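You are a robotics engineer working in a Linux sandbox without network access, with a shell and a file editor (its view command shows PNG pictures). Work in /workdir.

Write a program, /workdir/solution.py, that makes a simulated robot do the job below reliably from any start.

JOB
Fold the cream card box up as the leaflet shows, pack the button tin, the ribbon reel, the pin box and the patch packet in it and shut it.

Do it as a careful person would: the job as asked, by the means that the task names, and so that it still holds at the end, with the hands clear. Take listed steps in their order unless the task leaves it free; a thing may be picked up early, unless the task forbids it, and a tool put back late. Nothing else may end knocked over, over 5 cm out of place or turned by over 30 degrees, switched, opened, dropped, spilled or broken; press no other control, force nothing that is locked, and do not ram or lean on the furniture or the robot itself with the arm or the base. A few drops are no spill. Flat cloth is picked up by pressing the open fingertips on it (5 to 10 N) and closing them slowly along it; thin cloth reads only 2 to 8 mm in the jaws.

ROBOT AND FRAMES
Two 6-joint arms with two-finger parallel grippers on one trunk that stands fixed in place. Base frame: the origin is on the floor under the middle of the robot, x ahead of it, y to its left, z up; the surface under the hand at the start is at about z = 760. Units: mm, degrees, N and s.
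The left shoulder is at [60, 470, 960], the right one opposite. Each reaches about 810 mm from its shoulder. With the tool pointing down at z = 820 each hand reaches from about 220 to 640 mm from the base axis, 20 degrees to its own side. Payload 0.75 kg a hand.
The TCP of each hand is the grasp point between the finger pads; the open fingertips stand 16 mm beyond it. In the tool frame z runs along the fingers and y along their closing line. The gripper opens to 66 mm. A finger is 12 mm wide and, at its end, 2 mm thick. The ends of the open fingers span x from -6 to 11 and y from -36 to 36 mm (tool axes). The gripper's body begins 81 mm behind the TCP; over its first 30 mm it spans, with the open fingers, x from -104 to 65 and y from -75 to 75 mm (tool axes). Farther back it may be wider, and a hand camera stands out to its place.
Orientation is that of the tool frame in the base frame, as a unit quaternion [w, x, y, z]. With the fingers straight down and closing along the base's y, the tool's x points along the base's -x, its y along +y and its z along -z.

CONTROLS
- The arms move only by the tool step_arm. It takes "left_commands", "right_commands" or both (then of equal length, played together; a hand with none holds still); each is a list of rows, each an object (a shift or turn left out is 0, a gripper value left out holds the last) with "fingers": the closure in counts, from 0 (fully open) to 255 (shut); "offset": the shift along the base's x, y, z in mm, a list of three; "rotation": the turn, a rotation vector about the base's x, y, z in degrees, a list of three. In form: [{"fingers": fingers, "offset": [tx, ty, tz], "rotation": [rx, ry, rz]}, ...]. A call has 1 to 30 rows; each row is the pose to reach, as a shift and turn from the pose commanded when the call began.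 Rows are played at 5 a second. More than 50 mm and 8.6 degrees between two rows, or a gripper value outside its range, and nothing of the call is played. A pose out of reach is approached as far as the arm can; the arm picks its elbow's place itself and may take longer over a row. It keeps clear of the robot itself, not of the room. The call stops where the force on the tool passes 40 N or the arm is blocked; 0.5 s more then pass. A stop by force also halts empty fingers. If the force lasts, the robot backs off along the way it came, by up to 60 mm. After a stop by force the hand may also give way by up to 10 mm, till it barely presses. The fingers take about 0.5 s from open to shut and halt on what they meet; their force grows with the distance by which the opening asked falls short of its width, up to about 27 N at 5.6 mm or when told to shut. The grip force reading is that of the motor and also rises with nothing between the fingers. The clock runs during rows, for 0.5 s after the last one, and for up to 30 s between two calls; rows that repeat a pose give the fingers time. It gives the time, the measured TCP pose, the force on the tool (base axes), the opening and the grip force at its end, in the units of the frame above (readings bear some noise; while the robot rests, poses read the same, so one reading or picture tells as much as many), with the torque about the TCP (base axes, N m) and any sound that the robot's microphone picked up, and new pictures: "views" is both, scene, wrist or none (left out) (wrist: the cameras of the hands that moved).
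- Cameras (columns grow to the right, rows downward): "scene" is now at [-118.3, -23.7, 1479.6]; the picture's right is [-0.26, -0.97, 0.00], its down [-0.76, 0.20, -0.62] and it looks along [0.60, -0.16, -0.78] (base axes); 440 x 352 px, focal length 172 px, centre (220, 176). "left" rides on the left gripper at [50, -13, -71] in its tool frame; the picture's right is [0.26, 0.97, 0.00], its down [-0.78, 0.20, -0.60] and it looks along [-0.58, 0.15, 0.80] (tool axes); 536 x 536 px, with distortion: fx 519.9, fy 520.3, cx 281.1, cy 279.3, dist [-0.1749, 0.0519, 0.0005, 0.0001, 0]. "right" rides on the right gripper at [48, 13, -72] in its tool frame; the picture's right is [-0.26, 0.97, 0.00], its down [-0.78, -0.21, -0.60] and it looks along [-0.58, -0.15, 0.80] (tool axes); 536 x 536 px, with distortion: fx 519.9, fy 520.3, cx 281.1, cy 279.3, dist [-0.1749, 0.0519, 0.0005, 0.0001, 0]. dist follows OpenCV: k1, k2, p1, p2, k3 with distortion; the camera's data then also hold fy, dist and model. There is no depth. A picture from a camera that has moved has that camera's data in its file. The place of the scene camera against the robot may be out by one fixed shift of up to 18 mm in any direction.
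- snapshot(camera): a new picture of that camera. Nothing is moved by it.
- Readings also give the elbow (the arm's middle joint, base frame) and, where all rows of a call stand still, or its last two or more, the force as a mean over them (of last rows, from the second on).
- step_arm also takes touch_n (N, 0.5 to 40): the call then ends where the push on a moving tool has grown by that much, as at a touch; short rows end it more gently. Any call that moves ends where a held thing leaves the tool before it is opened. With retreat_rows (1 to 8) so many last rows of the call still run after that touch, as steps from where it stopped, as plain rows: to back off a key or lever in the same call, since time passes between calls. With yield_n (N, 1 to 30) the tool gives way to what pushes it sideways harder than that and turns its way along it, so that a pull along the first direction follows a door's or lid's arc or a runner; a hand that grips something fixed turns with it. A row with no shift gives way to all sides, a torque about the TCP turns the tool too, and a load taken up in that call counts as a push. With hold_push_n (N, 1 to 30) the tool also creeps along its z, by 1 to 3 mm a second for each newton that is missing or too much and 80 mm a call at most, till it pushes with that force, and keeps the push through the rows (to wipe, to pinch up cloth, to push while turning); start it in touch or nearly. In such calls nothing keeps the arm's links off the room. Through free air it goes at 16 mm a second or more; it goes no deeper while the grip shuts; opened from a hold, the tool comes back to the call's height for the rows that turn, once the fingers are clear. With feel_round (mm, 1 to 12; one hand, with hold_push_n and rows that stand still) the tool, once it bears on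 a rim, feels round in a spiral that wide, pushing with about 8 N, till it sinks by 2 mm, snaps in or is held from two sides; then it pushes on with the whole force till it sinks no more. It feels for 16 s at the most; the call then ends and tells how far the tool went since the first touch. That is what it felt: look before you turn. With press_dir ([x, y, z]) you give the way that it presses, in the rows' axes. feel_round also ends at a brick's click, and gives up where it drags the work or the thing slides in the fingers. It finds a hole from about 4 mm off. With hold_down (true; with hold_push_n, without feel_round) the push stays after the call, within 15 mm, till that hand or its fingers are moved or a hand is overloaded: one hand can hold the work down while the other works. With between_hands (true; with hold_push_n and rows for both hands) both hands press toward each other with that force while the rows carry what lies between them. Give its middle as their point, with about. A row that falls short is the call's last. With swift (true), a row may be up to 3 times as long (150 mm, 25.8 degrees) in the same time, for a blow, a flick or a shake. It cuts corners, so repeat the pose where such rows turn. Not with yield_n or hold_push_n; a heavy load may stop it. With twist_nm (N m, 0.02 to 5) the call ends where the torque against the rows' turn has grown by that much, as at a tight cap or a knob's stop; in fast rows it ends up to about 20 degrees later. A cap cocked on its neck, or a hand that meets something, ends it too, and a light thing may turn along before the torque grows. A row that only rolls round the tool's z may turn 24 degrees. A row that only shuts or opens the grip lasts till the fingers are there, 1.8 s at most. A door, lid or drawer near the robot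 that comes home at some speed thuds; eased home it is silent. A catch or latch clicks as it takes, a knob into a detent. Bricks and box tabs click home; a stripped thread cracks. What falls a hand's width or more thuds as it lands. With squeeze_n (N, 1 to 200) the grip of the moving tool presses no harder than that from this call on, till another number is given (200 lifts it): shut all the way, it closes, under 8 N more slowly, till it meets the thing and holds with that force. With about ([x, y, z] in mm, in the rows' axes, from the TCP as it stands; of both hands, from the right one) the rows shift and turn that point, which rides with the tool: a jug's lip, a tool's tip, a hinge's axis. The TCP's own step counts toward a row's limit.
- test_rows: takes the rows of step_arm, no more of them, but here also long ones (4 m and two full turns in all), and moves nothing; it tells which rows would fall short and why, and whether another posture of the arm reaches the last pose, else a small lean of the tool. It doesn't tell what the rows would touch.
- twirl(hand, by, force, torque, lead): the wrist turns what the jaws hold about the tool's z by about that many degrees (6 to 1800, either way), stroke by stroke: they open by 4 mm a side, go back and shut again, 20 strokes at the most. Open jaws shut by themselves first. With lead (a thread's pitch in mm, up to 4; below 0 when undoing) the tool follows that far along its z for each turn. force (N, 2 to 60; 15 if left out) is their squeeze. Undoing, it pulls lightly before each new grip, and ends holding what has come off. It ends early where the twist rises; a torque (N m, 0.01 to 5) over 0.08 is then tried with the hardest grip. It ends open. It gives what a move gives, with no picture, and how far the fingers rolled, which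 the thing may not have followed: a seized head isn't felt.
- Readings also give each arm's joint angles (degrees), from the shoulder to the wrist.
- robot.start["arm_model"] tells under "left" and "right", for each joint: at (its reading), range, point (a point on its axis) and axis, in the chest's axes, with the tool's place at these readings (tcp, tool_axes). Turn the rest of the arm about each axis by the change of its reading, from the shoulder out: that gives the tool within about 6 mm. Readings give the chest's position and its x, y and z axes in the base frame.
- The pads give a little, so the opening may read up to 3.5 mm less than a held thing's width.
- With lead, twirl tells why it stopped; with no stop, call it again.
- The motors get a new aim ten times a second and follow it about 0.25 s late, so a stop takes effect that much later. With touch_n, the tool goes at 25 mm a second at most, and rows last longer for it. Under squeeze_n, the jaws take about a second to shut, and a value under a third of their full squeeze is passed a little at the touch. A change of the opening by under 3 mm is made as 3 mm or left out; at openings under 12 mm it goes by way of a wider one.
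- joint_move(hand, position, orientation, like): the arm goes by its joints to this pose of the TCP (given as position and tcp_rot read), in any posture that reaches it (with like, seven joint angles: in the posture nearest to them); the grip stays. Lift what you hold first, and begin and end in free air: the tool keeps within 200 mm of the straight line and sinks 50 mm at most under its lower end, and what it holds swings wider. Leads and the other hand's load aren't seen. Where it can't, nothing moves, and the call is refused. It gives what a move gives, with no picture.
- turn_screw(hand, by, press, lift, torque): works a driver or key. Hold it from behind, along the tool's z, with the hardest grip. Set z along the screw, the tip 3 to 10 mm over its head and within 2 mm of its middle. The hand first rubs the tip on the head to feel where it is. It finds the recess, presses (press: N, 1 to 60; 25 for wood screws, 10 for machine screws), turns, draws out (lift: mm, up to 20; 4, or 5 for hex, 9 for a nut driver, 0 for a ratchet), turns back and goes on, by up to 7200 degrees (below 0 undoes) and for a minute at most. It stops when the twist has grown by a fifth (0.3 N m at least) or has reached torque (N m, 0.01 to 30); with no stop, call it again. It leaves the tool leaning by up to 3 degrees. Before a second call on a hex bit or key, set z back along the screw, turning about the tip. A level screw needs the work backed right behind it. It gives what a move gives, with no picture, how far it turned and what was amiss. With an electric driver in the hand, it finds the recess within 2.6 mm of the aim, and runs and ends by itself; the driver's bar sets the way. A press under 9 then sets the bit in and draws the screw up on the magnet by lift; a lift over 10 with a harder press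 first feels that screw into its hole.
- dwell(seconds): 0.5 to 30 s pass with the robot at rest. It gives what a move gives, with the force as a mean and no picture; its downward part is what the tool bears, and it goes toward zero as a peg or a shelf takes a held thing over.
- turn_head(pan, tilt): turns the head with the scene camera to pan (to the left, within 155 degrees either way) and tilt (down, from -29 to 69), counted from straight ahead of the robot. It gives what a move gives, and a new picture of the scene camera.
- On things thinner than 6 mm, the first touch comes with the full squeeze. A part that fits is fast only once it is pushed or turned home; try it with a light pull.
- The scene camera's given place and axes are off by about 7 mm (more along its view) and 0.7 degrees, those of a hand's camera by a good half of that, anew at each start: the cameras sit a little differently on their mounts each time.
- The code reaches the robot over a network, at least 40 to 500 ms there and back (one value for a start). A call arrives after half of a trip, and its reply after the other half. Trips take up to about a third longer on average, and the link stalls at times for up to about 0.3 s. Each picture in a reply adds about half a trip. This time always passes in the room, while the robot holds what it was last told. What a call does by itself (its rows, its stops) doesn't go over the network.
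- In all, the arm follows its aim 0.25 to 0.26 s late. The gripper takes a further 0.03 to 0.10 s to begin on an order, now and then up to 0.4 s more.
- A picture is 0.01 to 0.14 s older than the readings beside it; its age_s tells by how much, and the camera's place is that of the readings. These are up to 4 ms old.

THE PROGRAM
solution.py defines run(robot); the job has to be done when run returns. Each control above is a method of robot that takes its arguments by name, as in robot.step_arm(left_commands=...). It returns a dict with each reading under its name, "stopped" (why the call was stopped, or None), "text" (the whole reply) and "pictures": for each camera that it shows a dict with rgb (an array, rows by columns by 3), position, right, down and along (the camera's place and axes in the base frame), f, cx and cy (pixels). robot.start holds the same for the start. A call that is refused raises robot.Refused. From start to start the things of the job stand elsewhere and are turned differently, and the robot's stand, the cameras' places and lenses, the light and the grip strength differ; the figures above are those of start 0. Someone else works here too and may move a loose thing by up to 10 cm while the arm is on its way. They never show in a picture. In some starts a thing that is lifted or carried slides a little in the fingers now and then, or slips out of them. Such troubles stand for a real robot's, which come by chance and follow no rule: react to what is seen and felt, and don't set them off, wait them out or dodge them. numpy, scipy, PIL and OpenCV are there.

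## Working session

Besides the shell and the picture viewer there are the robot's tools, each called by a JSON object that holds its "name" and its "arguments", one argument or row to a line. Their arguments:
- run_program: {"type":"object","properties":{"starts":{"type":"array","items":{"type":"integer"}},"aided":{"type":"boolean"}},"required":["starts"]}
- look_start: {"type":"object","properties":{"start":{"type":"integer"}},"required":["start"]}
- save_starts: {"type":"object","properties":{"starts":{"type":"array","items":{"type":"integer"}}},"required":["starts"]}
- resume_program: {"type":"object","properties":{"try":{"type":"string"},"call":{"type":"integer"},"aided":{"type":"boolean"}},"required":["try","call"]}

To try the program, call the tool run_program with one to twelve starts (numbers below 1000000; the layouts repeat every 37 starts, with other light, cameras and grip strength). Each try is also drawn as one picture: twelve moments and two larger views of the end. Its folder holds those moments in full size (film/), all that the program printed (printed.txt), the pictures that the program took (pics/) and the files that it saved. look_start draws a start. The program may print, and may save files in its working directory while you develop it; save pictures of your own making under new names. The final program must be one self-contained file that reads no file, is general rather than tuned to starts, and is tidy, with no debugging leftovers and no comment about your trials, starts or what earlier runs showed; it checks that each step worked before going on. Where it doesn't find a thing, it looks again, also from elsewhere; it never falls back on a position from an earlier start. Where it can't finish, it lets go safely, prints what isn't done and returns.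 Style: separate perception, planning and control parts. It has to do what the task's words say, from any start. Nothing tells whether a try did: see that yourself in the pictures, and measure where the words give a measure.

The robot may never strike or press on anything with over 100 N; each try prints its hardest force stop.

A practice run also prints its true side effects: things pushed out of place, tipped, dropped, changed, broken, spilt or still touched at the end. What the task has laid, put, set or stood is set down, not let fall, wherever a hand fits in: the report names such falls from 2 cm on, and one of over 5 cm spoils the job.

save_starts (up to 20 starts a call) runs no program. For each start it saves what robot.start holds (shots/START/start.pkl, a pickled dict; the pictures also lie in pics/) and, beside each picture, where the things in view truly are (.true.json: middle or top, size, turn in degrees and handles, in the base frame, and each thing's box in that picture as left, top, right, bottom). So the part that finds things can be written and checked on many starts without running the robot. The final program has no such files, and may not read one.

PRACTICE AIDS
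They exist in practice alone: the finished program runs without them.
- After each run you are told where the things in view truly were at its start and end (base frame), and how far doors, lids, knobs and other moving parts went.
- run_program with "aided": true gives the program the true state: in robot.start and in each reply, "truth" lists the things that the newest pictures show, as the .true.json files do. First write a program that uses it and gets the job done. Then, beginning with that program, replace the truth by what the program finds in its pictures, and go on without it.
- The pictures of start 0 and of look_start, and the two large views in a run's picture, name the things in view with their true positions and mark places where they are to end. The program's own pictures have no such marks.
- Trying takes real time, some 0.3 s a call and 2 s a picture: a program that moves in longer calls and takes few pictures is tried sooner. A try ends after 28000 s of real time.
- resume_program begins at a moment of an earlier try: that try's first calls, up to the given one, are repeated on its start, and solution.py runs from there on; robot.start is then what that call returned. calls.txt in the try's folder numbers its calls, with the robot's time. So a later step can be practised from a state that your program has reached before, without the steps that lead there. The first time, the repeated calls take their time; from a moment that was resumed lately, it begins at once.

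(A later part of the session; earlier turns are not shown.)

{"name": "run_program", "arguments": {
  "starts": [12,26,33,36,1,3,6,8,28,29,32,34],
  "aided": true
}}

```text
start 12: the program ran to its end; ended at 2308 s after 1303 calls; force stops 1, the hardest at 40 N; side effects: none; picture: runs/105_start12/film.png
truly, at the start (base frame, mm): cream card box middle [510.0, -403.0, 761.0], turned -179.0 degrees; button tin middle [482.0, -32.0, 774.0], turned 145.0 degrees; cream card box inside top [510.0, -404.0, 763.0], turned -179.0 degrees; ribbon reel middle [461.0, 87.0, 774.0], turned 145.0 degrees; pin box middle [412.0, 17.0, 773.0], turned 145.0 degrees; patch packet middle [531.0, 38.0, 774.0], turned 145.0 degrees; cream card box right front ear middle [386.0, -286.0, 761.0], turned to -0.0 degrees (shut 90.0, open 0.0); cream card box right side middle [388.0, -404.0, 761.0], turned to 0.0 degrees (shut 90.0, open 0.0); wooden tray middle [472.0, 28.0, 766.0], turned 145.0 degrees; cream card box front wall middle [508.0, -285.0, 761.0], turned to -0.0 degrees (shut 90.0, open 0.0); cream card box wall top middle [508.0, -256.0, 761.0], turned to 0.0 degrees (shut 90.0, open 0.0); cream card box inner wall middle [508.0, -228.0, 761.0], turned to 0.0 degrees (shut 90.0, open 0.0); cream card box right back ear middle [389.0, -521.0, 761.0], turned to 0.0 degrees (shut 90.0, open 0.0); blue shorts middle [419.0, 291.0, 791.0], its own corners (two of the hem, then the upper outer ends) [[370.0, 307.0, 761.0], [412.0, 191.0, 761.0], [453.0, 240.0, 761.0], [450.0, 285.0, 761.0]], the middle of its top edge [512.0, 321.0, 765.0], 26% lying open; cream card box back wall middle [511.0, -520.0, 761.0], turned to -0.0 degrees (shut 90.0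, open 0.0); cream card box left front ear middle [630.0, -284.0, 761.0], turned to -0.0 degrees (shut 90.0, open 0.0)
truly, at the end (base frame, mm): cream card box middle [407.0, -205.0, 761.0], turned 177.0 degrees; blue shorts middle [419.0, 291.0, 791.0], its own corners (two of the hem, then the upper outer ends) [[370.0, 307.0, 761.0], [412.0, 191.0, 761.0], [453.0, 240.0, 761.0], [450.0, 285.0, 761.0]], the middle of its top edge [512.0, 321.0, 765.0], 26% lying open; cream card box back wall middle [403.0, -298.0, 787.0], turned to 87.5 degrees (shut 90.0, open 0.0); cream card box lid middle [407.0, -213.0, 813.0], turned to 92.2 degrees (shut 90.0, open 0.0); cream card box right lid wing middle [318.0, -205.0, 793.0], turned to 98.0 degrees (shut 90.0, open 0.0); red t-shirt middle [636.0, 300.0, 792.0], its own corners (two of the hem, then the upper outer ends) [[557.0, 296.0, 761.0], [629.0, 304.0, 761.0], [685.0, 202.0, 761.0], [581.0, 377.0, 761.0]], the middle of its top edge [720.0, 278.0, 765.0], 20% lying open; cream card box right side middle [311.0, -201.0, 787.0], turned to 89.9 degrees (shut 90.0, open 0.0); cream card box left lid wing middle [496.0, -214.0, 793.0], turned to 98.8 degrees (shut 90.0, open 0.0); cream card box left side middle [504.0, -210.0, 787.0], turned to 89.5 degrees (shut 90.0, open 0.0); wooden tray middle [472.0, 28.0, 766.0], turned 145.0 degrees
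truly, parts that move: cream card box right front ear turns from 90 (shut) to 0 (open) degrees: -0 at the start, -62 to 149.2 on the way, 89.6 at the end; cream card box right side turns from 90 (shut) to 0 (open) degrees: 0 at the start, 0 to 156 on the way, 89.9 at the end; cream card box front wall turns from 90 (shut) to 0 (open) degrees: -0 at the start, -0.1 to 91.9 on the way, 89.5 at the end; cream card box wall top turns from 90 (shut) to 0 (open) degrees: 0 at the start, -0.2 to 82.1 on the way, 80.2 at the end; cream card box inner wall turns from 90 (shut) to 0 (open) degrees: 0 at the start, 0 to 155 on the way, 98.8 at the end; cream card box right back ear turns from 90 (shut) to 0 (open) degrees: 0 at the start, -61.9 to 166.1 on the way, 89.5 at the end; cream card box back wall turns from 90 (shut) to 0 (open) degrees: -0 at the start, -1.8 to 90.5 on the way, 87.5 at the end; cream card box left front ear turns from 90 (shut) to 0 (open) degrees: -0 at the start, -17.8 to 142.3 on the way, 89.6 at the end

start 26: the program ran to its end; ended at 2560 s after 1272 calls; force stops 1, the hardest at 40 N; side effects: none; picture: runs/105_start26/film.png
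truly, at the start (base frame, mm): cream card box middle [434.0, -355.0, 761.0], turned -173.0 degrees; button tin middle [349.0, 14.0, 774.0], turned 27.0 degrees; cream card box inside top [435.0, -356.0, 763.0], turned -173.0 degrees; ribbon reel middle [465.0, -23.0, 774.0], turned 27.0 degrees; pin box middle [426.0, 53.0, 773.0], turned 27.0 degrees; patch packet middle [389.0, -62.0, 774.0], turned 27.0 degrees; wooden tray middle [407.0, -4.0, 766.0], turned 27.0 degrees; cream card box back wall middle [449.0, -471.0, 761.0], turned to -0.0 degrees (shut 90.0, open 0.0); cream card box right back ear middle [328.0, -486.0, 761.0], turned to 0.0 degrees (shut 90.0, open 0.0); cream card box right side middle [313.0, -370.0, 761.0], turned to 0.0 degrees (shut 90.0, open 0.0); cream card box lid middle [463.0, -582.0, 761.0], turned to 0.0 degrees (shut 90.0, open 0.0); cream card box right lid wing middle [353.0, -599.0, 761.0], turned to 0.0 degrees (shut 90.0, open 0.0); cream card box left back ear middle [570.0, -455.0, 761.0], turned to 0.0 degrees (shut 90.0, open 0.0); cream card box left side middle [556.0, -339.0, 761.0], turned to -0.0 degrees (shut 90.0, open 0.0); cream card box front wall middle [420.0, -238.0, 761.0], turned to -0.0 degrees (shut 90.0, open 0.0); cream card box right front ear middle [299.0, -253.0, 761.0], turned to -0.0 degrees (shut 90.0, open 0.0)
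truly, at the end (base frame, mm): cream card box middle [391.0, -231.0, 761.0], turned 177.0 degrees; blue shorts middle [369.0, 341.0, 791.0], its own corners (two of the hem, then the upper outer ends) [[320.0, 357.0, 761.0], [362.0, 241.0, 761.0], [403.0, 290.0, 761.0], [400.0, 335.0, 761.0]], the middle of its top edge [462.0, 371.0, 765.0], 26% lying open; cream card box back wall middle [386.0, -323.0, 787.0], turned to 87.5 degrees (shut 90.0, open 0.0); red t-shirt middle [586.0, 350.0, 792.0], its own corners (two of the hem, then the upper outer ends) [[507.0, 346.0, 761.0], [579.0, 354.0, 761.0], [635.0, 252.0, 761.0], [531.0, 427.0, 761.0]], the middle of its top edge [670.0, 328.0, 765.0], 20% lying open; cream card box lid middle [390.0, -238.0, 813.0], turned to 91.8 degrees (shut 90.0, open 0.0); cream card box right lid wing middle [301.0, -230.0, 794.0], turned to 98.1 degrees (shut 90.0, open 0.0); cream card box right side middle [294.0, -226.0, 787.0], turned to 90.1 degrees (shut 90.0, open 0.0); cream card box left lid wing middle [479.0, -238.0, 794.0], turned to 100.0 degrees (shut 90.0, open 0.0); cream card box left side middle [487.0, -235.0, 787.0], turned to 90.1 degrees (shut 90.0, open 0.0); wooden tray middle [408.0, 2.0, 766.0], turned 26.0 degrees; cream card box wall top middle [395.0, -142.0, 813.0], turned to 81.1 degrees (shut 90.0, open 0.0); cream card box lid flap middle [394.0, -150.0, 793.0], turned to 87.8 degrees (shut 90.0, open 0.0)
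truly, parts that move: cream card box back wall turns from 90 (shut) to 0 (open) degrees: -0 at the start, -1.7 to 90.5 on the way, 87.5 at the end; cream card box right back ear turns from 90 (shut) to 0 (open) degrees: 0 at the start, -22.8 to 168.1 on the way, 89.5 at the end; cream card box right side turns from 90 (shut) to 0 (open) degrees: 0 at the start, 0 to 146.4 on the way, 90.1 at the end; cream card box lid turns from 90 (shut) to 0 (open) degrees: 0 at the start, -0.7 to 91.8 on the way, 91.8 at the end; cream card box right lid wing turns from 90 (shut) to 0 (open) degrees: 0 at the start, 0 to 171.9 on the way, 98.1 at the end; cream card box left back ear turns from 90 (shut) to 0 (open) degrees: 0 at the start, -28.3 to 169.7 on the way, 89.5 at the end; cream card box left side turns from 90 (shut) to 0 (open) degrees: -0 at the start, -0 to 148 on the way, 90.1 at the end; cream card box front wall turns from 90 (shut) to 0 (open) degrees: -0 at the start, -0.1 to 91.6 on the way, 89.5 at the end

start 33: the program ran to its end; ended at 2676 s after 1335 calls; force stops 3, the hardest at 44 N; side effects: none; picture: runs/105_start33/film.png
truly, at the start (base frame, mm): cream card box middle [445.0, -350.0, 761.0], turned 180.0 degrees; button tin middle [471.0, 16.0, 774.0], turned -154.0 degrees; cream card box inside top [445.0, -352.0, 763.0], turned 180.0 degrees; ribbon reel middle [357.0, 56.0, 774.0], turned -154.0 degrees; pin box middle [394.0, -21.0, 773.0], turned -154.0 degrees; patch packet middle [434.0, 94.0, 774.0], turned -154.0 degrees; cream card box right side middle [323.0, -350.0, 761.0], turned to 0.0 degrees (shut 90.0, open 0.0); cream card box right front ear middle [323.0, -233.0, 761.0], turned to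 -0.0 degrees (shut 90.0, open 0.0); cream card box front wall middle [445.0, -233.0, 761.0], turned to -0.0 degrees (shut 90.0, open 0.0); cream card box wall top middle [445.0, -204.0, 761.0], turned to 0.0 degrees (shut 90.0, open 0.0); cream card box inner wall middle [445.0, -176.0, 761.0], turned to 0.0 degrees (shut 90.0, open 0.0); cream card box right back ear middle [323.0, -467.0, 761.0], turned to 0.0 degrees (shut 90.0, open 0.0); cream card box back wall middle [445.0, -468.0, 761.0], turned to -0.0 degrees (shut 90.0, open 0.0); wooden tray middle [414.0, 36.0, 766.0], turned -154.0 degrees; cream card box left side middle [567.0, -350.0, 761.0], turned to -0.0 degrees (shut 90.0, open 0.0); cream card box left front ear middle [567.0, -233.0, 761.0], turned to -0.0 degrees (shut 90.0, open 0.0)
truly, at the end (base frame, mm): cream card box middle [404.0, -206.0, 761.0], turned 172.0 degrees; blue shorts middle [369.0, 341.0, 791.0], its own corners (two of the hem, then the upper outer ends) [[320.0, 357.0, 761.0], [362.0, 241.0, 761.0], [403.0, 290.0, 761.0], [400.0, 335.0, 761.0]], the middle of its top edge [462.0, 371.0, 765.0], 26% lying open; cream card box back wall middle [390.0, -297.0, 787.0], turned to 87.6 degrees (shut 90.0, open 0.0); red t-shirt middle [586.0, 350.0, 792.0], its own corners (two of the hem, then the upper outer ends) [[507.0, 346.0, 761.0], [579.0, 354.0, 761.0], [635.0, 252.0, 761.0], [531.0, 427.0, 761.0]], the middle of its top edge [670.0, 328.0, 765.0], 20% lying open; cream card box lid middle [403.0, -213.0, 811.0], turned to 93.2 degrees (shut 90.0, open 0.0); wooden tray middle [414.0, 37.0, 766.0], turned -155.0 degrees; cream card box right lid wing middle [316.0, -197.0, 791.0], turned to 98.9 degrees (shut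 90.0, open 0.0); cream card box right side middle [309.0, -192.0, 787.0], turned to 89.6 degrees (shut 90.0, open 0.0); cream card box left lid wing middle [491.0, -223.0, 792.0], turned to 100.0 degrees (shut 90.0, open 0.0); leaflet middle [718.0, -460.0, 893.0], turned -96.0 degrees; cream card box left side middle [499.0, -220.0, 787.0], turned to 91.0 degrees (shut 90.0, open 0.0)
truly, parts that move: cream card box right side turns from 90 (shut) to 0 (open) degrees: 0 at the start, 0 to 136.6 on the way, 89.6 at the end; cream card box right front ear turns from 90 (shut) to 0 (open) degrees: -0 at the start, -4.3 to 149.5 on the way, 89.6 at the end; cream card box front wall turns from 90 (shut) to 0 (open) degrees: -0 at the start, -0.1 to 90.6 on the way, 89.4 at the end; cream card box wall top turns from 90 (shut) to 0 (open) degrees: 0 at the start, -0.3 to 90.5 on the way, 89 at the end; cream card box inner wall turns from 90 (shut) to 0 (open) degrees: 0 at the start, 0 to 155 on the way, 90.2 at the end; cream card box right back ear turns from 90 (shut) to 0 (open) degrees: 0 at the start, -4.3 to 167.7 on the way, 89.4 at the end; cream card box back wall turns from 90 (shut) to 0 (open) degrees: -0 at the start, -1.8 to 90.5 on the way, 87.6 at the end; cream card box left side turns from 90 (shut) to 0 (open) degrees: -0 at the start, -0 to 159.4 on the way, 91 at the end

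start 36: the program ran to its end; ended at 2791 s after 1510 calls; force stops 3, the hardest at 40 N; side effects: none; picture: runs/105_start36/film.png
truly, at the start (base frame, mm): cream card box middle [389.0, -302.0, 761.0], turned 174.0 degrees; button tin middle [383.0, 67.0, 774.0], turned 168.0 degrees; cream card box inside top [389.0, -304.0, 763.0], turned 174.0 degrees; ribbon reel middle [316.0, 169.0, 774.0], turned 168.0 degrees; pin box middle [299.0, 85.0, 773.0], turned 168.0 degrees; patch packet middle [401.0, 151.0, 774.0], turned 168.0 degrees; cream card box front wall middle [402.0, -186.0, 761.0], turned to -0.0 degrees (shut 90.0, open 0.0); cream card box wall top middle [405.0, -157.0, 761.0], turned to 0.0 degrees (shut 90.0, open 0.0); cream card box inner wall middle [408.0, -129.0, 761.0], turned to 0.0 degrees (shut 90.0, open 0.0); cream card box left front ear middle [523.0, -199.0, 761.0], turned to -0.0 degrees (shut 90.0, open 0.0); cream card box right front ear middle [281.0, -172.0, 761.0], turned to -0.0 degrees (shut 90.0, open 0.0); cream card box left side middle [511.0, -315.0, 761.0], turned to -0.0 degrees (shut 90.0, open 0.0); cream card box right side middle [268.0, -289.0, 761.0], turned to 0.0 degrees (shut 90.0, open 0.0); wooden tray middle [350.0, 118.0, 766.0], turned 168.0 degrees; cream card box back wall middle [377.0, -419.0, 761.0], turned to -0.0 degrees (shut 90.0, open 0.0); cream card box left back ear middle [498.0, -432.0, 761.0], turned to 0.0 degrees (shut 90.0, open 0.0)
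truly, at the end (base frame, mm): cream card box middle [392.0, -214.0, 761.0], turned 172.0 degrees; blue shorts middle [319.0, 391.0, 791.0], its own corners (two of the hem, then the upper outer ends) [[270.0, 407.0, 761.0], [312.0, 292.0, 761.0], [353.0, 340.0, 761.0], [350.0, 385.0, 761.0]], the middle of its top edge [412.0, 421.0, 765.0], 26% lying open; red t-shirt middle [536.0, 401.0, 792.0], its own corners (two of the hem, then the upper outer ends) [[457.0, 396.0, 761.0], [529.0, 405.0, 761.0], [585.0, 302.0, 761.0], [481.0, 477.0, 761.0]], the middle of its top edge [620.0, 378.0, 765.0], 20% lying open; cream card box back wall middle [379.0, -305.0, 787.0], turned to 87.6 degrees (shut 90.0, open 0.0); wooden tray middle [350.0, 118.0, 766.0], turned 168.0 degrees; cream card box lid middle [391.0, -221.0, 812.0], turned to 92.7 degrees (shut 90.0, open 0.0); cream card box right lid wing middle [303.0, -205.0, 792.0], turned to 98.0 degrees (shut 90.0, open 0.0); cream card box left lid wing middle [479.0, -230.0, 792.0], turned to 99.1 degrees (shut 90.0, open 0.0); cream card box right side middle [296.0, -200.0, 787.0], turned to 89.8 degrees (shut 90.0, open 0.0); cream card box left side middle [487.0, -227.0, 787.0], turned to 91.3 degrees (shut 90.0, open 0.0)
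truly, parts that move: cream card box front wall turns from 90 (shut) to 0 (open) degrees: -0 at the start, -0.1 to 90.6 on the way, 89.5 at the end; cream card box wall top turns from 90 (shut) to 0 (open) degrees: 0 at the start, -0.8 to 83.5 on the way, 82.2 at the end; cream card box inner wall turns from 90 (shut) to 0 (open) degrees: 0 at the start, 0 to 151.1 on the way, 96.9 at the end; cream card box left front ear turns from 90 (shut) to 0 (open) degrees: -0 at the start, -68.6 to 143.2 on the way, 89.6 at the end; cream card box right front ear turns from 90 (shut) to 0 (open) degrees: -0 at the start, -66.3 to 147.3 on the way, 89.6 at the end; cream card box left side turns from 90 (shut) to 0 (open) degrees: -0 at the start, -0 to 157.7 on the way, 91.3 at the end; cream card box right side turns from 90 (shut) to 0 (open) degrees: 0 at the start, 0 to 157.3 on the way, 89.8 at the end; cream card box back wall turns from 90 (shut) to 0 (open) degrees: -0 at the start, -4.3 to 90.5 on the way, 87.6 at the end

start 1: the program ran to its end; ended at 2245 s after 1283 calls; force stops 2, the hardest at 40 N; side effects: none; picture: runs/105_start1/film.png
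truly, at the start (base frame, mm): cream card box middle [403.0, -307.0, 761.0], turned -177.0 degrees; button tin middle [297.0, 69.0, 774.0], turned 67.0 degrees; cream card box inside top [403.0, -309.0, 763.0], turned -177.0 degrees; ribbon reel middle [409.0, 115.0, 774.0], turned 67.0 degrees; pin box middle [330.0, 149.0, 773.0], turned 67.0 degrees; patch packet middle [376.0, 36.0, 774.0], turned 67.0 degrees; wooden tray middle [353.0, 92.0, 766.0], turned 67.0 degrees; cream card box inner wall middle [394.0, -133.0, 761.0], turned to 0.0 degrees (shut 90.0, open 0.0); cream card box wall top middle [395.0, -161.0, 761.0], turned to 0.0 degrees (shut 90.0, open 0.0); cream card box front wall middle [397.0, -190.0, 761.0], turned to -0.0 degrees (shut 90.0, open 0.0); cream card box right front ear middle [275.0, -197.0, 761.0], turned to -0.0 degrees (shut 90.0, open 0.0); cream card box right side middle [281.0, -314.0, 761.0], turned to 0.0 degrees (shut 90.0, open 0.0); cream card box left front ear middle [519.0, -183.0, 761.0], turned to -0.0 degrees (shut 90.0, open 0.0); handwritten list middle [644.0, 127.0, 760.0], its own corners [[517.0, 141.0, 760.0], [588.0, 12.0, 760.0], [772.0, 112.0, 760.0], [701.0, 242.0, 760.0]], 100% lying open; blue shorts middle [319.0, 391.0, 791.0], its own corners (two of the hem, then the upper outer ends) [[270.0, 407.0, 761.0], [312.0, 291.0, 761.0], [353.0, 340.0, 761.0], [350.0, 385.0, 761.0]], the middle of its top edge [412.0, 421.0, 765.0], 26% lying open; cream card box right back ear middle [288.0, -430.0, 761.0], turned to 0.0 degrees (shut 90.0, open 0.0)
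truly, at the end (base frame, mm): cream card box middle [394.0, -199.0, 761.0], turned 179.0 degrees; blue shorts middle [319.0, 391.0, 791.0], its own corners (two of the hem, then the upper outer ends) [[270.0, 407.0, 761.0], [312.0, 291.0, 761.0], [353.0, 340.0, 761.0], [350.0, 385.0, 761.0]], the middle of its top edge [412.0, 421.0, 765.0], 26% lying open; red t-shirt middle [536.0, 400.0, 792.0], its own corners (two of the hem, then the upper outer ends) [[457.0, 396.0, 761.0], [529.0, 404.0, 761.0], [585.0, 302.0, 761.0], [481.0, 477.0, 761.0]], the middle of its top edge [620.0, 378.0, 765.0], 20% lying open; cream card box back wall middle [392.0, -291.0, 787.0], turned to 87.5 degrees (shut 90.0, open 0.0); wooden tray middle [350.0, 94.0, 766.0], turned 67.0 degrees; cream card box lid middle [394.0, -206.0, 813.0], turned to 92.2 degrees (shut 90.0, open 0.0); cream card box right side middle [298.0, -196.0, 787.0], turned to 91.2 degrees (shut 90.0, open 0.0); cream card box left lid wing middle [483.0, -204.0, 793.0], turned to 98.6 degrees (shut 90.0, open 0.0); cream card box left side middle [491.0, -201.0, 787.0], turned to 89.2 degrees (shut 90.0, open 0.0)
truly, parts that move: cream card box inner wall turns from 90 (shut) to 0 (open) degrees: 0 at the start, 0 to 147.4 on the way, 94.3 at the end; cream card box wall top turns from 90 (shut) to 0 (open) degrees: 0 at the start, -0.2 to 86.2 on the way, 84.9 at the end; cream card box front wall turns from 90 (shut) to 0 (open) degrees: -0 at the start, -0.1 to 92.4 on the way, 89.5 at the end; cream card box right front ear turns from 90 (shut) to 0 (open) degrees: -0 at the start, -23.7 to 149.4 on the way, 89.6 at the end; cream card box right side turns from 90 (shut) to 0 (open) degrees: 0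 at the start, 0 to 146.7 on the way, 91.2 at the end; cream card box left front ear turns from 90 (shut) to 0 (open) degrees: -0 at the start, -18.6 to 143 on the way, 89.6 at the end; cream card box right back ear turns from 90 (shut) to 0 (open) degrees: 0 at the start, -24 to 165.2 on the way, 89.5 at the end; cream card box left side turns from 90 (shut) to 0 (open) degrees: -0 at the start, -0 to 143.9 on the way, 89.2 at the end

start 3: the program ran to its end; ended at 2471 s after 1231 calls; force stops 1, the hardest at 40 N; side effects: none; picture: runs/105_start3/film.png
truly, at the start (base frame, mm): cream card box middle [382.0, -309.0, 761.0], turned -178.0 degrees; button tin middle [350.0, 54.0, 774.0], turned 126.0 degrees; cream card box inside top [382.0, -310.0, 763.0], turned -178.0 degrees; ribbon reel middle [370.0, 174.0, 774.0], turned 126.0 degrees; pin box middle [300.0, 124.0, 773.0], turned 126.0 degrees; patch packet middle [420.0, 104.0, 774.0], turned 126.0 degrees; cream card box front wall middle [377.0, -191.0, 761.0], turned to -0.0 degrees (shut 90.0, open 0.0); cream card box wall top middle [375.0, -163.0, 761.0], turned to -0.0 degrees (shut 90.0, open 0.0); cream card box inner wall middle [374.0, -134.0, 761.0], turned to 0.0 degrees (shut 90.0, open 0.0); cream card box right front ear middle [255.0, -196.0, 761.0], turned to 0.0 degrees (shut 90.0, open 0.0); cream card box left front ear middle [499.0, -186.0, 761.0], turned to -0.0 degrees (shut 90.0, open 0.0); cream card box right side middle [260.0, -314.0, 761.0], turned to 0.0 degrees (shut 90.0, open 0.0); wooden tray middle [360.0, 114.0, 766.0], turned 126.0 degrees; cream card box left side middle [504.0, -303.0, 761.0], turned to -0.0 degrees (shut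 90.0, open 0.0); cream card box back wall middle [387.0, -426.0, 761.0], turned to -0.0 degrees (shut 90.0, open 0.0); cream card box right back ear middle [265.0, -430.0, 761.0], turned to 0.0 degrees (shut 90.0, open 0.0)
truly, at the end (base frame, mm): cream card box middle [395.0, -206.0, 761.0], turned 174.0 degrees; blue shorts middle [319.0, 391.0, 791.0], its own corners (two of the hem, then the upper outer ends) [[270.0, 407.0, 761.0], [312.0, 291.0, 761.0], [353.0, 340.0, 761.0], [350.0, 385.0, 761.0]], the middle of its top edge [412.0, 421.0, 765.0], 26% lying open; red t-shirt middle [536.0, 400.0, 792.0], its own corners (two of the hem, then the upper outer ends) [[457.0, 396.0, 761.0], [529.0, 404.0, 761.0], [585.0, 302.0, 761.0], [481.0, 477.0, 761.0]], the middle of its top edge [620.0, 378.0, 765.0], 20% lying open; cream card box back wall middle [386.0, -299.0, 787.0], turned to 87.6 degrees (shut 90.0, open 0.0); cream card box right back ear middle [318.0, -287.0, 787.0], turned to 89.4 degrees (shut 90.0, open 0.0); wooden tray middle [360.0, 114.0, 766.0], turned 125.0 degrees; cream card box lid middle [394.0, -214.0, 813.0], turned to 92.1 degrees (shut 90.0, open 0.0); cream card box right lid wing middle [306.0, -201.0, 793.0], turned to 97.8 degrees (shut 90.0, open 0.0); cream card box left lid wing middle [483.0, -219.0, 793.0], turned to 99.4 degrees (shut 90.0, open 0.0); cream card box right side middle [299.0, -196.0, 787.0], turned to 89.5 degrees (shut 90.0, open 0.0); cream card box left side middle [492.0, -217.0, 787.0], turned to 89.2 degrees (shut 90.0, open 0.0); wrist strap middle [526.0, -780.0, 762.0]
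truly, parts that move: cream card box front wall turns from 90 (shut) to 0 (open) degrees: -0 at the start, -0.1 to 91.5 on the way, 89.5 at the end; cream card box wall top turns from 90 (shut) to 0 (open) degrees: -0 at the start, -0.6 to 81.3 on the way, 79.8 at the end; cream card box inner wall turns from 90 (shut) to 0 (open) degrees: 0 at the start, 0 to 154.8 on the way, 99.3 at the end; cream card box right front ear turns from 90 (shut) to 0 (open) degrees: 0 at the start, -8.5 to 152.8 on the way, 89.6 at the end; cream card box left front ear turns from 90 (shut) to 0 (open) degrees: -0 at the start, -10.5 to 143.6 on the way, 89.6 at the end; cream card box right side turns from 90 (shut) to 0 (open) degrees: 0 at the start, 0 to 138.7 on the way, 89.5 at the end; cream card box left side turns from 90 (shut) to 0 (open) degrees: -0 at the start, -0 to 139.5 on the way, 89.2 at the end; cream card box back wall turns from 90 (shut) to 0 (open) degrees: -0 at the start, -3.1 to 90.5 on the way, 87.6 at the end

start 6: the program ran to its end; ended at 2710 s after 1311 calls; force stops 1, the hardest at 40 N; side effects: none; picture: runs/105_start6/film.png
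truly, at the start (base frame, mm): cream card box middle [479.0, -407.0, 761.0], turned 168.0 degrees; button tin middle [399.0, 30.0, 774.0], turned 48.0 degrees; cream card box inside top [478.0, -408.0, 763.0], turned 168.0 degrees; ribbon reel middle [521.0, 37.0, 774.0], turned 48.0 degrees; pin box middle [457.0, 94.0, 773.0], turned 48.0 degrees; patch packet middle [463.0, -27.0, 774.0], turned 48.0 degrees; cream card box right front ear middle [384.0, -266.0, 761.0], turned to -0.0 degrees (shut 90.0, open 0.0); cream card box front wall middle [503.0, -292.0, 761.0], turned to -0.0 degrees (shut 90.0, open 0.0); cream card box wall top middle [509.0, -264.0, 761.0], turned to -0.0 degrees (shut 90.0, open 0.0); cream card box inner wall middle [515.0, -236.0, 761.0], turned to 0.0 degrees (shut 90.0, open 0.0); cream card box right side middle [359.0, -381.0, 761.0], turned to 0.0 degrees (shut 90.0, open 0.0); cream card box left front ear middle [623.0, -317.0, 761.0], turned to -0.0 degrees (shut 90.0, open 0.0); wooden tray middle [460.0, 33.0, 766.0], turned 48.0 degrees; cream card box left side middle [598.0, -432.0, 761.0], turned to -0.0 degrees (shut 90.0, open 0.0); cream card box right back ear middle [335.0, -496.0, 761.0], turned to 0.0 degrees (shut 90.0, open 0.0); cream card box back wall middle [454.0, -521.0, 761.0], turned to -0.0 degrees (shut 90.0, open 0.0)
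truly, at the end (base frame, mm): cream card box middle [410.0, -228.0, 761.0], turned 176.0 degrees; blue shorts middle [419.0, 291.0, 791.0], its own corners (two of the hem, then the upper outer ends) [[370.0, 307.0, 761.0], [412.0, 191.0, 761.0], [453.0, 240.0, 761.0], [450.0, 285.0, 761.0]], the middle of its top edge [512.0, 321.0, 765.0], 26% lying open; cream card box back wall middle [403.0, -320.0, 787.0], turned to 87.7 degrees (shut 90.0, open 0.0); cream card box lid middle [409.0, -235.0, 810.0], turned to 94.0 degrees (shut 90.0, open 0.0); red t-shirt middle [636.0, 300.0, 792.0], its own corners (two of the hem, then the upper outer ends) [[557.0, 296.0, 761.0], [629.0, 304.0, 761.0], [685.0, 202.0, 761.0], [581.0, 377.0, 761.0]], the middle of its top edge [720.0, 278.0, 765.0], 20% lying open; cream card box right lid wing middle [321.0, -225.0, 790.0], turned to 99.6 degrees (shut 90.0, open 0.0); cream card box right side middle [313.0, -220.0, 787.0], turned to 89.5 degrees (shut 90.0, open 0.0); cream card box left side middle [506.0, -235.0, 787.0], turned to 89.5 degrees (shut 90.0, open 0.0); wooden tray middle [460.0, 33.0, 766.0], turned 48.0 degrees
truly, parts that move: cream card box right front ear turns from 90 (shut) to 0 (open) degrees: -0 at the start, -21 to 148.2 on the way, 89.6 at the end; cream card box front wall turns from 90 (shut) to 0 (open) degrees: -0 at the start, -0.1 to 90.5 on the way, 89.5 at the end; cream card box wall top turns from 90 (shut) to 0 (open) degrees: -0 at the start, -0.2 to 82.8 on the way, 81.1 at the end; cream card box inner wall turns from 90 (shut) to 0 (open) degrees: 0 at the start, 0 to 155 on the way, 98.6 at the end; cream card box right side turns from 90 (shut) to 0 (open) degrees: 0 at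 the start, 0 to 145.5 on the way, 89.5 at the end; cream card box left front ear turns from 90 (shut) to 0 (open) degrees: -0 at the start, -11.9 to 141.9 on the way, 89.6 at the end; cream card box left side turns from 90 (shut) to 0 (open) degrees: -0 at the start, -0 to 141.3 on the way, 89.5 at the end; cream card box right back ear turns from 90 (shut) to 0 (open) degrees: 0 at the start, -21.2 to 166 on the way, 89.5 at the end

start 8: the program ran to its end; ended at 2638 s after 1229 calls; force stops 1, the hardest at 40 N; side effects: none; picture: runs/105_start8/film.png
truly, at the start (base frame, mm): cream card box middle [501.0, -303.0, 761.0], turned -178.0 degrees; button tin middle [438.0, 31.0, 774.0], turned 116.0 degrees; cream card box inside top [501.0, -305.0, 763.0], turned -178.0 degrees; ribbon reel middle [478.0, 145.0, 774.0], turned 116.0 degrees; pin box middle [401.0, 108.0, 773.0], turned 116.0 degrees; patch packet middle [515.0, 68.0, 774.0], turned 116.0 degrees; cream card box right front ear middle [375.0, -190.0, 761.0], turned to -0.0 degrees (shut 90.0, open 0.0); wooden tray middle [458.0, 88.0, 766.0], turned 116.0 degrees; cream card box right side middle [379.0, -308.0, 761.0], turned to 0.0 degrees (shut 90.0, open 0.0); cream card box wall top middle [496.0, -157.0, 761.0], turned to 0.0 degrees (shut 90.0, open 0.0); cream card box inner wall middle [495.0, -129.0, 761.0], turned to 0.0 degrees (shut 90.0, open 0.0); cream card box front wall middle [497.0, -186.0, 761.0], turned to -0.0 degrees (shut 90.0, open 0.0); blue shorts middle [419.0, 391.0, 791.0], its own corners (two of the hem, then the upper outer ends) [[370.0, 407.0, 761.0], [412.0, 292.0, 761.0], [453.0, 340.0, 761.0], [450.0, 385.0, 761.0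]], the middle of its top edge [512.0, 421.0, 765.0], 26% lying open; cream card box right back ear middle [384.0, -424.0, 761.0], turned to 0.0 degrees (shut 90.0, open 0.0); cream card box left front ear middle [619.0, -181.0, 761.0], turned to -0.0 degrees (shut 90.0, open 0.0); cream card box back wall middle [506.0, -420.0, 761.0], turned to -0.0 degrees (shut 90.0, open 0.0)
truly, at the end (base frame, mm): cream card box middle [404.0, -198.0, 761.0], turned 176.0 degrees; blue shorts middle [419.0, 391.0, 791.0], its own corners (two of the hem, then the upper outer ends) [[370.0, 407.0, 761.0], [412.0, 292.0, 761.0], [453.0, 340.0, 761.0], [450.0, 385.0, 761.0]], the middle of its top edge [512.0, 421.0, 765.0], 26% lying open; cream card box back wall middle [397.0, -290.0, 787.0], turned to 87.5 degrees (shut 90.0, open 0.0); cream card box lid middle [403.0, -205.0, 813.0], turned to 92.3 degrees (shut 90.0, open 0.0); wooden tray middle [458.0, 88.0, 766.0], turned 116.0 degrees; red t-shirt middle [636.0, 401.0, 792.0], its own corners (two of the hem, then the upper outer ends) [[557.0, 396.0, 761.0], [629.0, 405.0, 761.0], [685.0, 302.0, 761.0], [581.0, 477.0, 761.0]], the middle of its top edge [720.0, 378.0, 765.0], 20% lying open; cream card box right lid wing middle [314.0, -194.0, 793.0], turned to 97.8 degrees (shut 90.0, open 0.0); cream card box right side middle [308.0, -190.0, 787.0], turned to 90.1 degrees (shut 90.0, open 0.0); cream card box left lid wing middle [492.0, -208.0, 793.0], turned to 100.1 degrees (shut 90.0, open 0.0); cream card box left side middle [500.0, -205.0, 787.0], turned to 90.5 degrees (shut 90.0, open 0.0)
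truly, parts that move: cream card box right front ear turns from 90 (shut) to 0 (open) degrees: -0 at the start, -9.2 to 148.8 on the way, 89.6 at the end; cream card box right side turns from 90 (shut) to 0 (open) degrees: 0 at the start, 0 to 139 on the way, 90.1 at the end; cream card box wall top turns from 90 (shut) to 0 (open) degrees: 0 at the start, -0.1 to 89 on the way, 87.2 at the end; cream card box inner wall turns from 90 (shut) to 0 (open) degrees: 0 at the start, 0 to 155 on the way, 92 at the end; cream card box front wall turns from 90 (shut) to 0 (open) degrees: -0 at the start, -0.1 to 93.8 on the way, 89.5 at the end; cream card box right back ear turns from 90 (shut) to 0 (open) degrees: 0 at the start, -9.2 to 168.9 on the way, 89.5 at the end; cream card box left front ear turns from 90 (shut) to 0 (open) degrees: -0 at the start, -6.1 to 140.7 on the way, 89.6 at the end; cream card box back wall turns from 90 (shut) to 0 (open) degrees: -0 at the start, -2 to 90.6 on the way, 87.5 at the end

start 28: the program ran to its end; ended at 2611 s after 1280 calls; force stops 1, the hardest at 40 N; side effects: none; picture: runs/105_start28/film.png
truly, at the start (base frame, mm): cream card box middle [445.0, -250.0, 761.0], turned 180.0 degrees; button tin middle [422.0, 187.0, 774.0], turned -65.0 degrees; cream card box inside top [445.0, -252.0, 763.0], turned 180.0 degrees; ribbon reel middle [381.0, 73.0, 774.0], turned -65.0 degrees; pin box middle [459.0, 109.0, 773.0], turned -65.0 degrees; patch packet middle [344.0, 151.0, 774.0], turned -65.0 degrees; wooden tray middle [401.0, 130.0, 766.0], turned -65.0 degrees; cream card box right front ear middle [323.0, -133.0, 761.0], turned to -0.0 degrees (shut 90.0, open 0.0); cream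 card box right side middle [323.0, -250.0, 761.0], turned to 0.0 degrees (shut 90.0, open 0.0); cream card box inner wall middle [445.0, -76.0, 761.0], turned to 0.0 degrees (shut 90.0, open 0.0); cream card box front wall middle [445.0, -133.0, 761.0], turned to -0.0 degrees (shut 90.0, open 0.0); cream card box wall top middle [445.0, -104.0, 761.0], turned to 0.0 degrees (shut 90.0, open 0.0); cream card box right back ear middle [323.0, -367.0, 761.0], turned to 0.0 degrees (shut 90.0, open 0.0); cream card box back wall middle [445.0, -368.0, 761.0], turned to -0.0 degrees (shut 90.0, open 0.0); blue shorts middle [369.0, 441.0, 791.0], its own corners (two of the hem, then the upper outer ends) [[320.0, 457.0, 761.0], [362.0, 341.0, 761.0], [403.0, 390.0, 761.0], [400.0, 435.0, 761.0]], the middle of its top edge [462.0, 471.0, 765.0], 26% lying open; cream card box left front ear middle [567.0, -133.0, 761.0], turned to -0.0 degrees (shut 90.0, open 0.0)
truly, at the end (base frame, mm): cream card box middle [390.0, -205.0, 761.0], turned 175.0 degrees; blue shorts middle [369.0, 441.0, 791.0], its own corners (two of the hem, then the upper outer ends) [[320.0, 457.0, 761.0], [362.0, 341.0, 761.0], [403.0, 390.0, 761.0], [400.0, 435.0, 761.0]], the middle of its top edge [462.0, 471.0, 765.0], 26% lying open; cream card box back wall middle [382.0, -297.0, 787.0], turned to 87.6 degrees (shut 90.0, open 0.0); cream card box right back ear middle [315.0, -288.0, 787.0], turned to 89.4 degrees (shut 90.0, open 0.0); wooden tray middle [402.0, 130.0, 766.0], turned -65.0 degrees; red t-shirt middle [586.0, 450.0, 792.0], its own corners (two of the hem, then the upper outer ends) [[507.0, 446.0, 761.0], [579.0, 454.0, 761.0], [635.0, 352.0, 761.0], [531.0, 527.0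, 761.0]], the middle of its top edge [670.0, 428.0, 765.0], 20% lying open; cream card box lid middle [389.0, -212.0, 812.0], turned to 92.6 degrees (shut 90.0, open 0.0); cream card box right lid wing middle [301.0, -202.0, 792.0], turned to 98.8 degrees (shut 90.0, open 0.0); cream card box right side middle [293.0, -197.0, 787.0], turned to 89.3 degrees (shut 90.0, open 0.0); cream card box left lid wing middle [478.0, -216.0, 793.0], turned to 100.0 degrees (shut 90.0, open 0.0); wrist strap middle [576.0, -730.0, 762.0]; cream card box left side middle [486.0, -213.0, 787.0], turned to 89.3 degrees (shut 90.0, open 0.0)
truly, parts that move: cream card box right front ear turns from 90 (shut) to 0 (open) degrees: -0 at the start, -5.1 to 150.9 on the way, 89.6 at the end; cream card box right side turns from 90 (shut) to 0 (open) degrees: 0 at the start, 0 to 137.3 on the way, 89.3 at the end; cream card box inner wall turns from 90 (shut) to 0 (open) degrees: 0 at the start, 0 to 155 on the way, 100.7 at the end; cream card box front wall turns from 90 (shut) to 0 (open) degrees: -0 at the start, -0.1 to 91 on the way, 89.6 at the end; cream card box wall top turns from 90 (shut) to 0 (open) degrees: 0 at the start, -0.2 to 80.1 on the way, 78.3 at the end; cream card box right back ear turns from 90 (shut) to 0 (open) degrees: 0 at the start, -5.1 to 167.3 on the way, 89.4 at the end; cream card box back wall turns from 90 (shut) to 0 (open) degrees: -0 at the start, -3 to 90.6 on the way, 87.6 at the end; cream card box left front ear turns from 90 (shut) to 0 (open) degrees: -0 at the start, -13.5 to 144.2 on the way, 89.6 at the end

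start 29: the program ran to its end; ended at 2541 s after 1397 calls; force stops 4, the hardest at 40 N; side effects: none; picture: runs/105_start29/film.png
truly, at the start (base frame, mm): cream card box middle [426.0, -354.0, 761.0], turned -179.0 degrees; button tin middle [366.0, 113.0, 774.0], turned -9.0 degrees; cream card box inside top [426.0, -356.0, 763.0], turned -179.0 degrees; ribbon reel middle [437.0, 14.0, 774.0], turned -9.0 degrees; pin box middle [451.0, 99.0, 773.0], turned -9.0 degrees; patch packet middle [352.0, 28.0, 774.0], turned -9.0 degrees; wooden tray middle [402.0, 64.0, 766.0], turned -9.0 degrees; cream card box inner wall middle [423.0, -179.0, 761.0], turned to 0.0 degrees (shut 90.0, open 0.0); cream card box right side middle [304.0, -356.0, 761.0], turned to 0.0 degrees (shut 90.0, open 0.0); cream card box wall top middle [424.0, -208.0, 761.0], turned to -0.0 degrees (shut 90.0, open 0.0); cream card box front wall middle [424.0, -237.0, 761.0], turned to -0.0 degrees (shut 90.0, open 0.0); cream card box right front ear middle [302.0, -238.0, 761.0], turned to 0.0 degrees (shut 90.0, open 0.0); cream card box back wall middle [428.0, -471.0, 761.0], turned to -0.0 degrees (shut 90.0, open 0.0); cream card box right back ear middle [306.0, -472.0, 761.0], turned to 0.0 degrees (shut 90.0, open 0.0); cream card box left side middle [548.0, -352.0, 761.0], turned to -0.0 degrees (shut 90.0, open 0.0); cream card box left front ear middle [546.0, -235.0, 761.0], turned to -0.0 degrees (shut 90.0, open 0.0)
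truly, at the end (base frame, mm): cream card box middle [393.0, -209.0, 761.0], turned 174.0 degrees; blue shorts middle [369.0, 341.0, 791.0], its own corners (two of the hem, then the upper outer ends) [[320.0, 357.0, 761.0], [362.0, 242.0, 761.0], [403.0, 290.0, 761.0], [400.0, 335.0, 761.0]], the middle of its top edge [462.0, 371.0, 765.0], 26% lying open; red t-shirt middle [586.0, 351.0, 792.0], its own corners (two of the hem, then the upper outer ends) [[507.0, 346.0, 761.0], [579.0, 355.0, 761.0], [635.0, 252.0, 761.0], [531.0, 427.0, 761.0]], the middle of its top edge [670.0, 328.0, 765.0], 20% lying open; cream card box back wall middle [384.0, -302.0, 787.0], turned to 87.6 degrees (shut 90.0, open 0.0); cream card box right back ear middle [317.0, -291.0, 787.0], turned to 89.5 degrees (shut 90.0, open 0.0); wooden tray middle [402.0, 64.0, 766.0], turned -9.0 degrees; cream card box lid middle [392.0, -217.0, 811.0], turned to 93.1 degrees (shut 90.0, open 0.0); cream card box right lid wing middle [304.0, -205.0, 792.0], turned to 98.3 degrees (shut 90.0, open 0.0); cream card box right side middle [297.0, -200.0, 787.0], turned to 90.4 degrees (shut 90.0, open 0.0); cream card box left lid wing middle [481.0, -222.0, 792.0], turned to 98.3 degrees (shut 90.0, open 0.0); leaflet middle [728.0, -387.0, 893.0], turned -98.0 degrees
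truly, parts that move: cream card box inner wall turns from 90 (shut) to 0 (open) degrees: 0 at the start, 0 to 149.9 on the way, 99 at the end; cream card box right side turns from 90 (shut) to 0 (open) degrees: 0 at the start, 0 to 147.9 on the way, 90.4 at the end; cream card box wall top turns from 90 (shut) to 0 (open) degrees: -0 at the start, -0 to 81.8 on the way, 80 at the end; cream card box front wall turns from 90 (shut) to 0 (open) degrees: -0 at the start, -0.3 to 91 on the way, 89.5 at the end; cream card box right front ear turns from 90 (shut) to 0 (open) degrees: 0 at the start, -27.5 to 148.2 on the way, 89.6 at the end; cream card box back wall turns from 90 (shut) to 0 (open) degrees: -0 at the start, -2.5 to 90.5 on the way, 87.6 at the end; cream card box right back ear turns from 90 (shut) to 0 (open) degrees: 0 at the start, -27.8 to 164.1 on the way, 89.5 at the end; cream card box left side turns from 90 (shut) to 0 (open) degrees: -0 at the start, -0 to 149.1 on the way, 90.7 at the end
Starting a step again: the lid does not stay down.

start 32: the program ran to its end; ended at 2391 s after 1361 calls; force stops 2, the hardest at 43 N; side effects: none; picture: runs/105_start32/film.png
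truly, at the start (base frame, mm): cream card box middle [423.0, -250.0, 761.0], turned 174.0 degrees; button tin middle [355.0, 80.0, 774.0], turned 86.0 degrees; cream card box inside top [422.0, -251.0, 763.0], turned 174.0 degrees; ribbon reel middle [447.0, 160.0, 774.0], turned 86.0 degrees; pin box middle [361.0, 166.0, 773.0], turned 86.0 degrees; patch packet middle [441.0, 74.0, 774.0], turned 86.0 degrees; cream card box front wall middle [436.0, -133.0, 761.0], turned to -0.0 degrees (shut 90.0, open 0.0); cream card box right front ear middle [314.0, -119.0, 761.0], turned to -0.0 degrees (shut 90.0, open 0.0); cream card box right side middle [301.0, -236.0, 761.0], turned to 0.0 degrees (shut 90.0, open 0.0); cream card box wall top middle [439.0, -104.0, 761.0], turned to -0.0 degrees (shut 90.0, open 0.0); cream card box inner wall middle [442.0, -76.0, 761.0], turned to -0.0 degrees (shut 90.0, open 0.0); cream card box left front ear middle [557.0, -147.0, 761.0], turned to -0.0 degrees (shut 90.0, open 0.0); cream card box back wall middle [409.0, -366.0, 761.0], turned to -0.0 degrees (shut 90.0, open 0.0); cream card box left side middle [544.0, -263.0, 761.0], turned to -0.0 degrees (shut 90.0, open 0.0); cream card box right back ear middle [288.0, -352.0, 761.0], turned to 0.0 degrees (shut 90.0, open 0.0); cream card box left back ear middle [531.0, -379.0, 761.0], turned to 0.0 degrees (shut 90.0, open 0.0)
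truly, at the end (base frame, mm): cream card box middle [386.0, -208.0, 761.0], turned 175.0 degrees; blue shorts middle [369.0, 441.0, 791.0], its own corners (two of the hem, then the upper outer ends) [[320.0, 457.0, 761.0], [362.0, 341.0, 761.0], [403.0, 390.0, 761.0], [400.0, 435.0, 761.0]], the middle of its top edge [462.0, 471.0, 765.0], 26% lying open; cream card box back wall middle [378.0, -300.0, 787.0], turned to 87.5 degrees (shut 90.0, open 0.0); cream card box right back ear middle [311.0, -290.0, 787.0], turned to 89.5 degrees (shut 90.0, open 0.0); wooden tray middle [401.0, 120.0, 766.0], turned 86.0 degrees; red t-shirt middle [586.0, 450.0, 792.0], its own corners (two of the hem, then the upper outer ends) [[507.0, 446.0, 761.0], [579.0, 454.0, 761.0], [635.0, 352.0, 761.0], [531.0, 527.0, 761.0]], the middle of its top edge [670.0, 428.0, 765.0], 20% lying open; cream card box lid middle [386.0, -215.0, 813.0], turned to 92.0 degrees (shut 90.0, open 0.0); cream card box right lid wing middle [297.0, -203.0, 793.0], turned to 98.7 degrees (shut 90.0, open 0.0); cream card box right side middle [290.0, -199.0, 787.0], turned to 89.9 degrees (shut 90.0, open 0.0); cream card box left lid wing middle [475.0, -219.0, 793.0], turned to 97.7 degrees (shut 90.0, open 0.0); wrist strap middle [576.0, -730.0, 762.0]; cream card box left side middle [482.0, -216.0, 787.0], turned to 90.1 degrees (shut 90.0, open 0.0)
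truly, parts that move: cream card box front wall turns from 90 (shut) to 0 (open) degrees: -0 at the start, -0.1 to 90.6 on the way, 89.5 at the end; cream card box right front ear turns from 90 (shut) to 0 (open) degrees: -0 at the start, -64.4 to 146.7 on the way, 89.6 at the end; cream card box right side turns from 90 (shut) to 0 (open) degrees: 0 at the start, 0 to 156.7 on the way, 89.9 at the end; cream card box wall top turns from 90 (shut) to 0 (open) degrees: -0 at the start, -0.2 to 81.9 on the way, 80.2 at the end; cream card box inner wall turns from 90 (shut) to 0 (open) degrees: -0 at the start, -0.1 to 155 on the way, 98.8 at the end; cream card box left front ear turns from 90 (shut) to 0 (open) degrees: -0 at the start, -62.7 to 143.9 on the way, 89.6 at the end; cream card box back wall turns from 90 (shut) to 0 (open) degrees: -0 at the start, -1.9 to 90.5 on the way, 87.5 at the end; cream card box left side turns from 90 (shut) to 0 (open) degrees: -0 at the start, -0 to 156.1 on the way, 90.1 at the end

start 34: the program ran to its end; ended at 2645 s after 1263 calls; force stops 0; side effects: none; picture: runs/105_start34/film.png
truly, at the start (base frame, mm): cream card box middle [474.0, -204.0, 761.0], turned 169.0 degrees; button tin middle [378.0, 110.0, 774.0], turned 91.0 degrees; cream card box inside top [474.0, -205.0, 763.0], turned 169.0 degrees; ribbon reel middle [462.0, 198.0, 774.0], turned 91.0 degrees; pin box middle [376.0, 196.0, 773.0], turned 91.0 degrees; patch packet middle [464.0, 112.0, 774.0], turned 91.0 degrees; cream card box right side middle [354.0, -181.0, 761.0], turned to 0.0 degrees (shut 90.0, open 0.0); cream card box right front ear middle [377.0, -65.0, 761.0], turned to -0.0 degrees (shut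 90.0, open 0.0); cream card box right back ear middle [333.0, -295.0, 761.0], turned to 0.0 degrees (shut 90.0, open 0.0); cream card box front wall middle [497.0, -89.0, 761.0], turned to -0.0 degrees (shut 90.0, open 0.0); cream card box wall top middle [502.0, -60.0, 761.0], turned to -0.0 degrees (shut 90.0, open 0.0); wooden tray middle [420.0, 154.0, 766.0], turned 91.0 degrees; cream card box inner wall middle [507.0, -32.0, 761.0], turned to -0.0 degrees (shut 90.0, open 0.0); cream card box back wall middle [452.0, -319.0, 761.0], turned to -0.0 degrees (shut 90.0, open 0.0); cream card box right lid wing middle [321.0, -411.0, 761.0], turned to 0.0 degrees (shut 90.0, open 0.0); cream card box left side middle [594.0, -227.0, 761.0], turned to -0.0 degrees (shut 90.0, open 0.0)
truly, at the end (base frame, mm): cream card box middle [410.0, -209.0, 761.0], turned 176.0 degrees; blue shorts middle [419.0, 491.0, 791.0], its own corners (two of the hem, then the upper outer ends) [[370.0, 507.0, 761.0], [412.0, 392.0, 761.0], [453.0, 440.0, 761.0], [450.0, 485.0, 761.0]], the middle of its top edge [512.0, 521.0, 765.0], 26% lying open; cream card box back wall middle [404.0, -302.0, 787.0], turned to 87.5 degrees (shut 90.0, open 0.0); wooden tray middle [420.0, 154.0, 766.0], turned 91.0 degrees; cream card box lid middle [410.0, -216.0, 813.0], turned to 92.0 degrees (shut 90.0, open 0.0); cream card box right lid wing middle [321.0, -207.0, 793.0], turned to 98.9 degrees (shut 90.0, open 0.0); cream card box right side middle [314.0, -203.0, 787.0], turned to 90.0 degrees (shut 90.0, open 0.0); cream card box left lid wing middle [498.0, -219.0, 793.0], turned to 99.7 degrees (shut 90.0, open 0.0); red t-shirt middle [636.0, 501.0, 792.0], its own corners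 (two of the hem, then the upper outer ends) [[557.0, 496.0, 761.0], [629.0, 505.0, 761.0], [685.0, 402.0, 761.0], [581.0, 577.0, 761.0]], the middle of its top edge [720.0, 478.0, 765.0], 20% lying open; cream card box left side middle [506.0, -215.0, 787.0], turned to 89.8 degrees (shut 90.0, open 0.0); wrist strap middle [626.0, -680.0, 762.0]
truly, parts that move: cream card box right side turns from 90 (shut) to 0 (open) degrees: 0 at the start, 0 to 159.9 on the way, 90 at the end; cream card box right front ear turns from 90 (shut) to 0 (open) degrees: -0 at the start, -73.3 to 150.6 on the way, 89.6 at the end; cream card box right back ear turns from 90 (shut) to 0 (open) degrees: 0 at the start, -73.3 to 170.8 on the way, 89.5 at the end; cream card box front wall turns from 90 (shut) to 0 (open) degrees: -0 at the start, -0.1 to 90.7 on the way, 89.5 at the end; cream card box wall top turns from 90 (shut) to 0 (open) degrees: -0 at the start, -0.1 to 87.1 on the way, 85.3 at the end; cream card box inner wall turns from 90 (shut) to 0 (open) degrees: -0 at the start, -0 to 147.1 on the way, 93.8 at the end; cream card box back wall turns from 90 (shut) to 0 (open) degrees: -0 at the start, -1.8 to 90.6 on the way, 87.5 at the end; cream card box right lid wing turns from 90 (shut) to 0 (open) degrees: 0 at the start, -0.1 to 172 on the way, 98.9 at the end
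```

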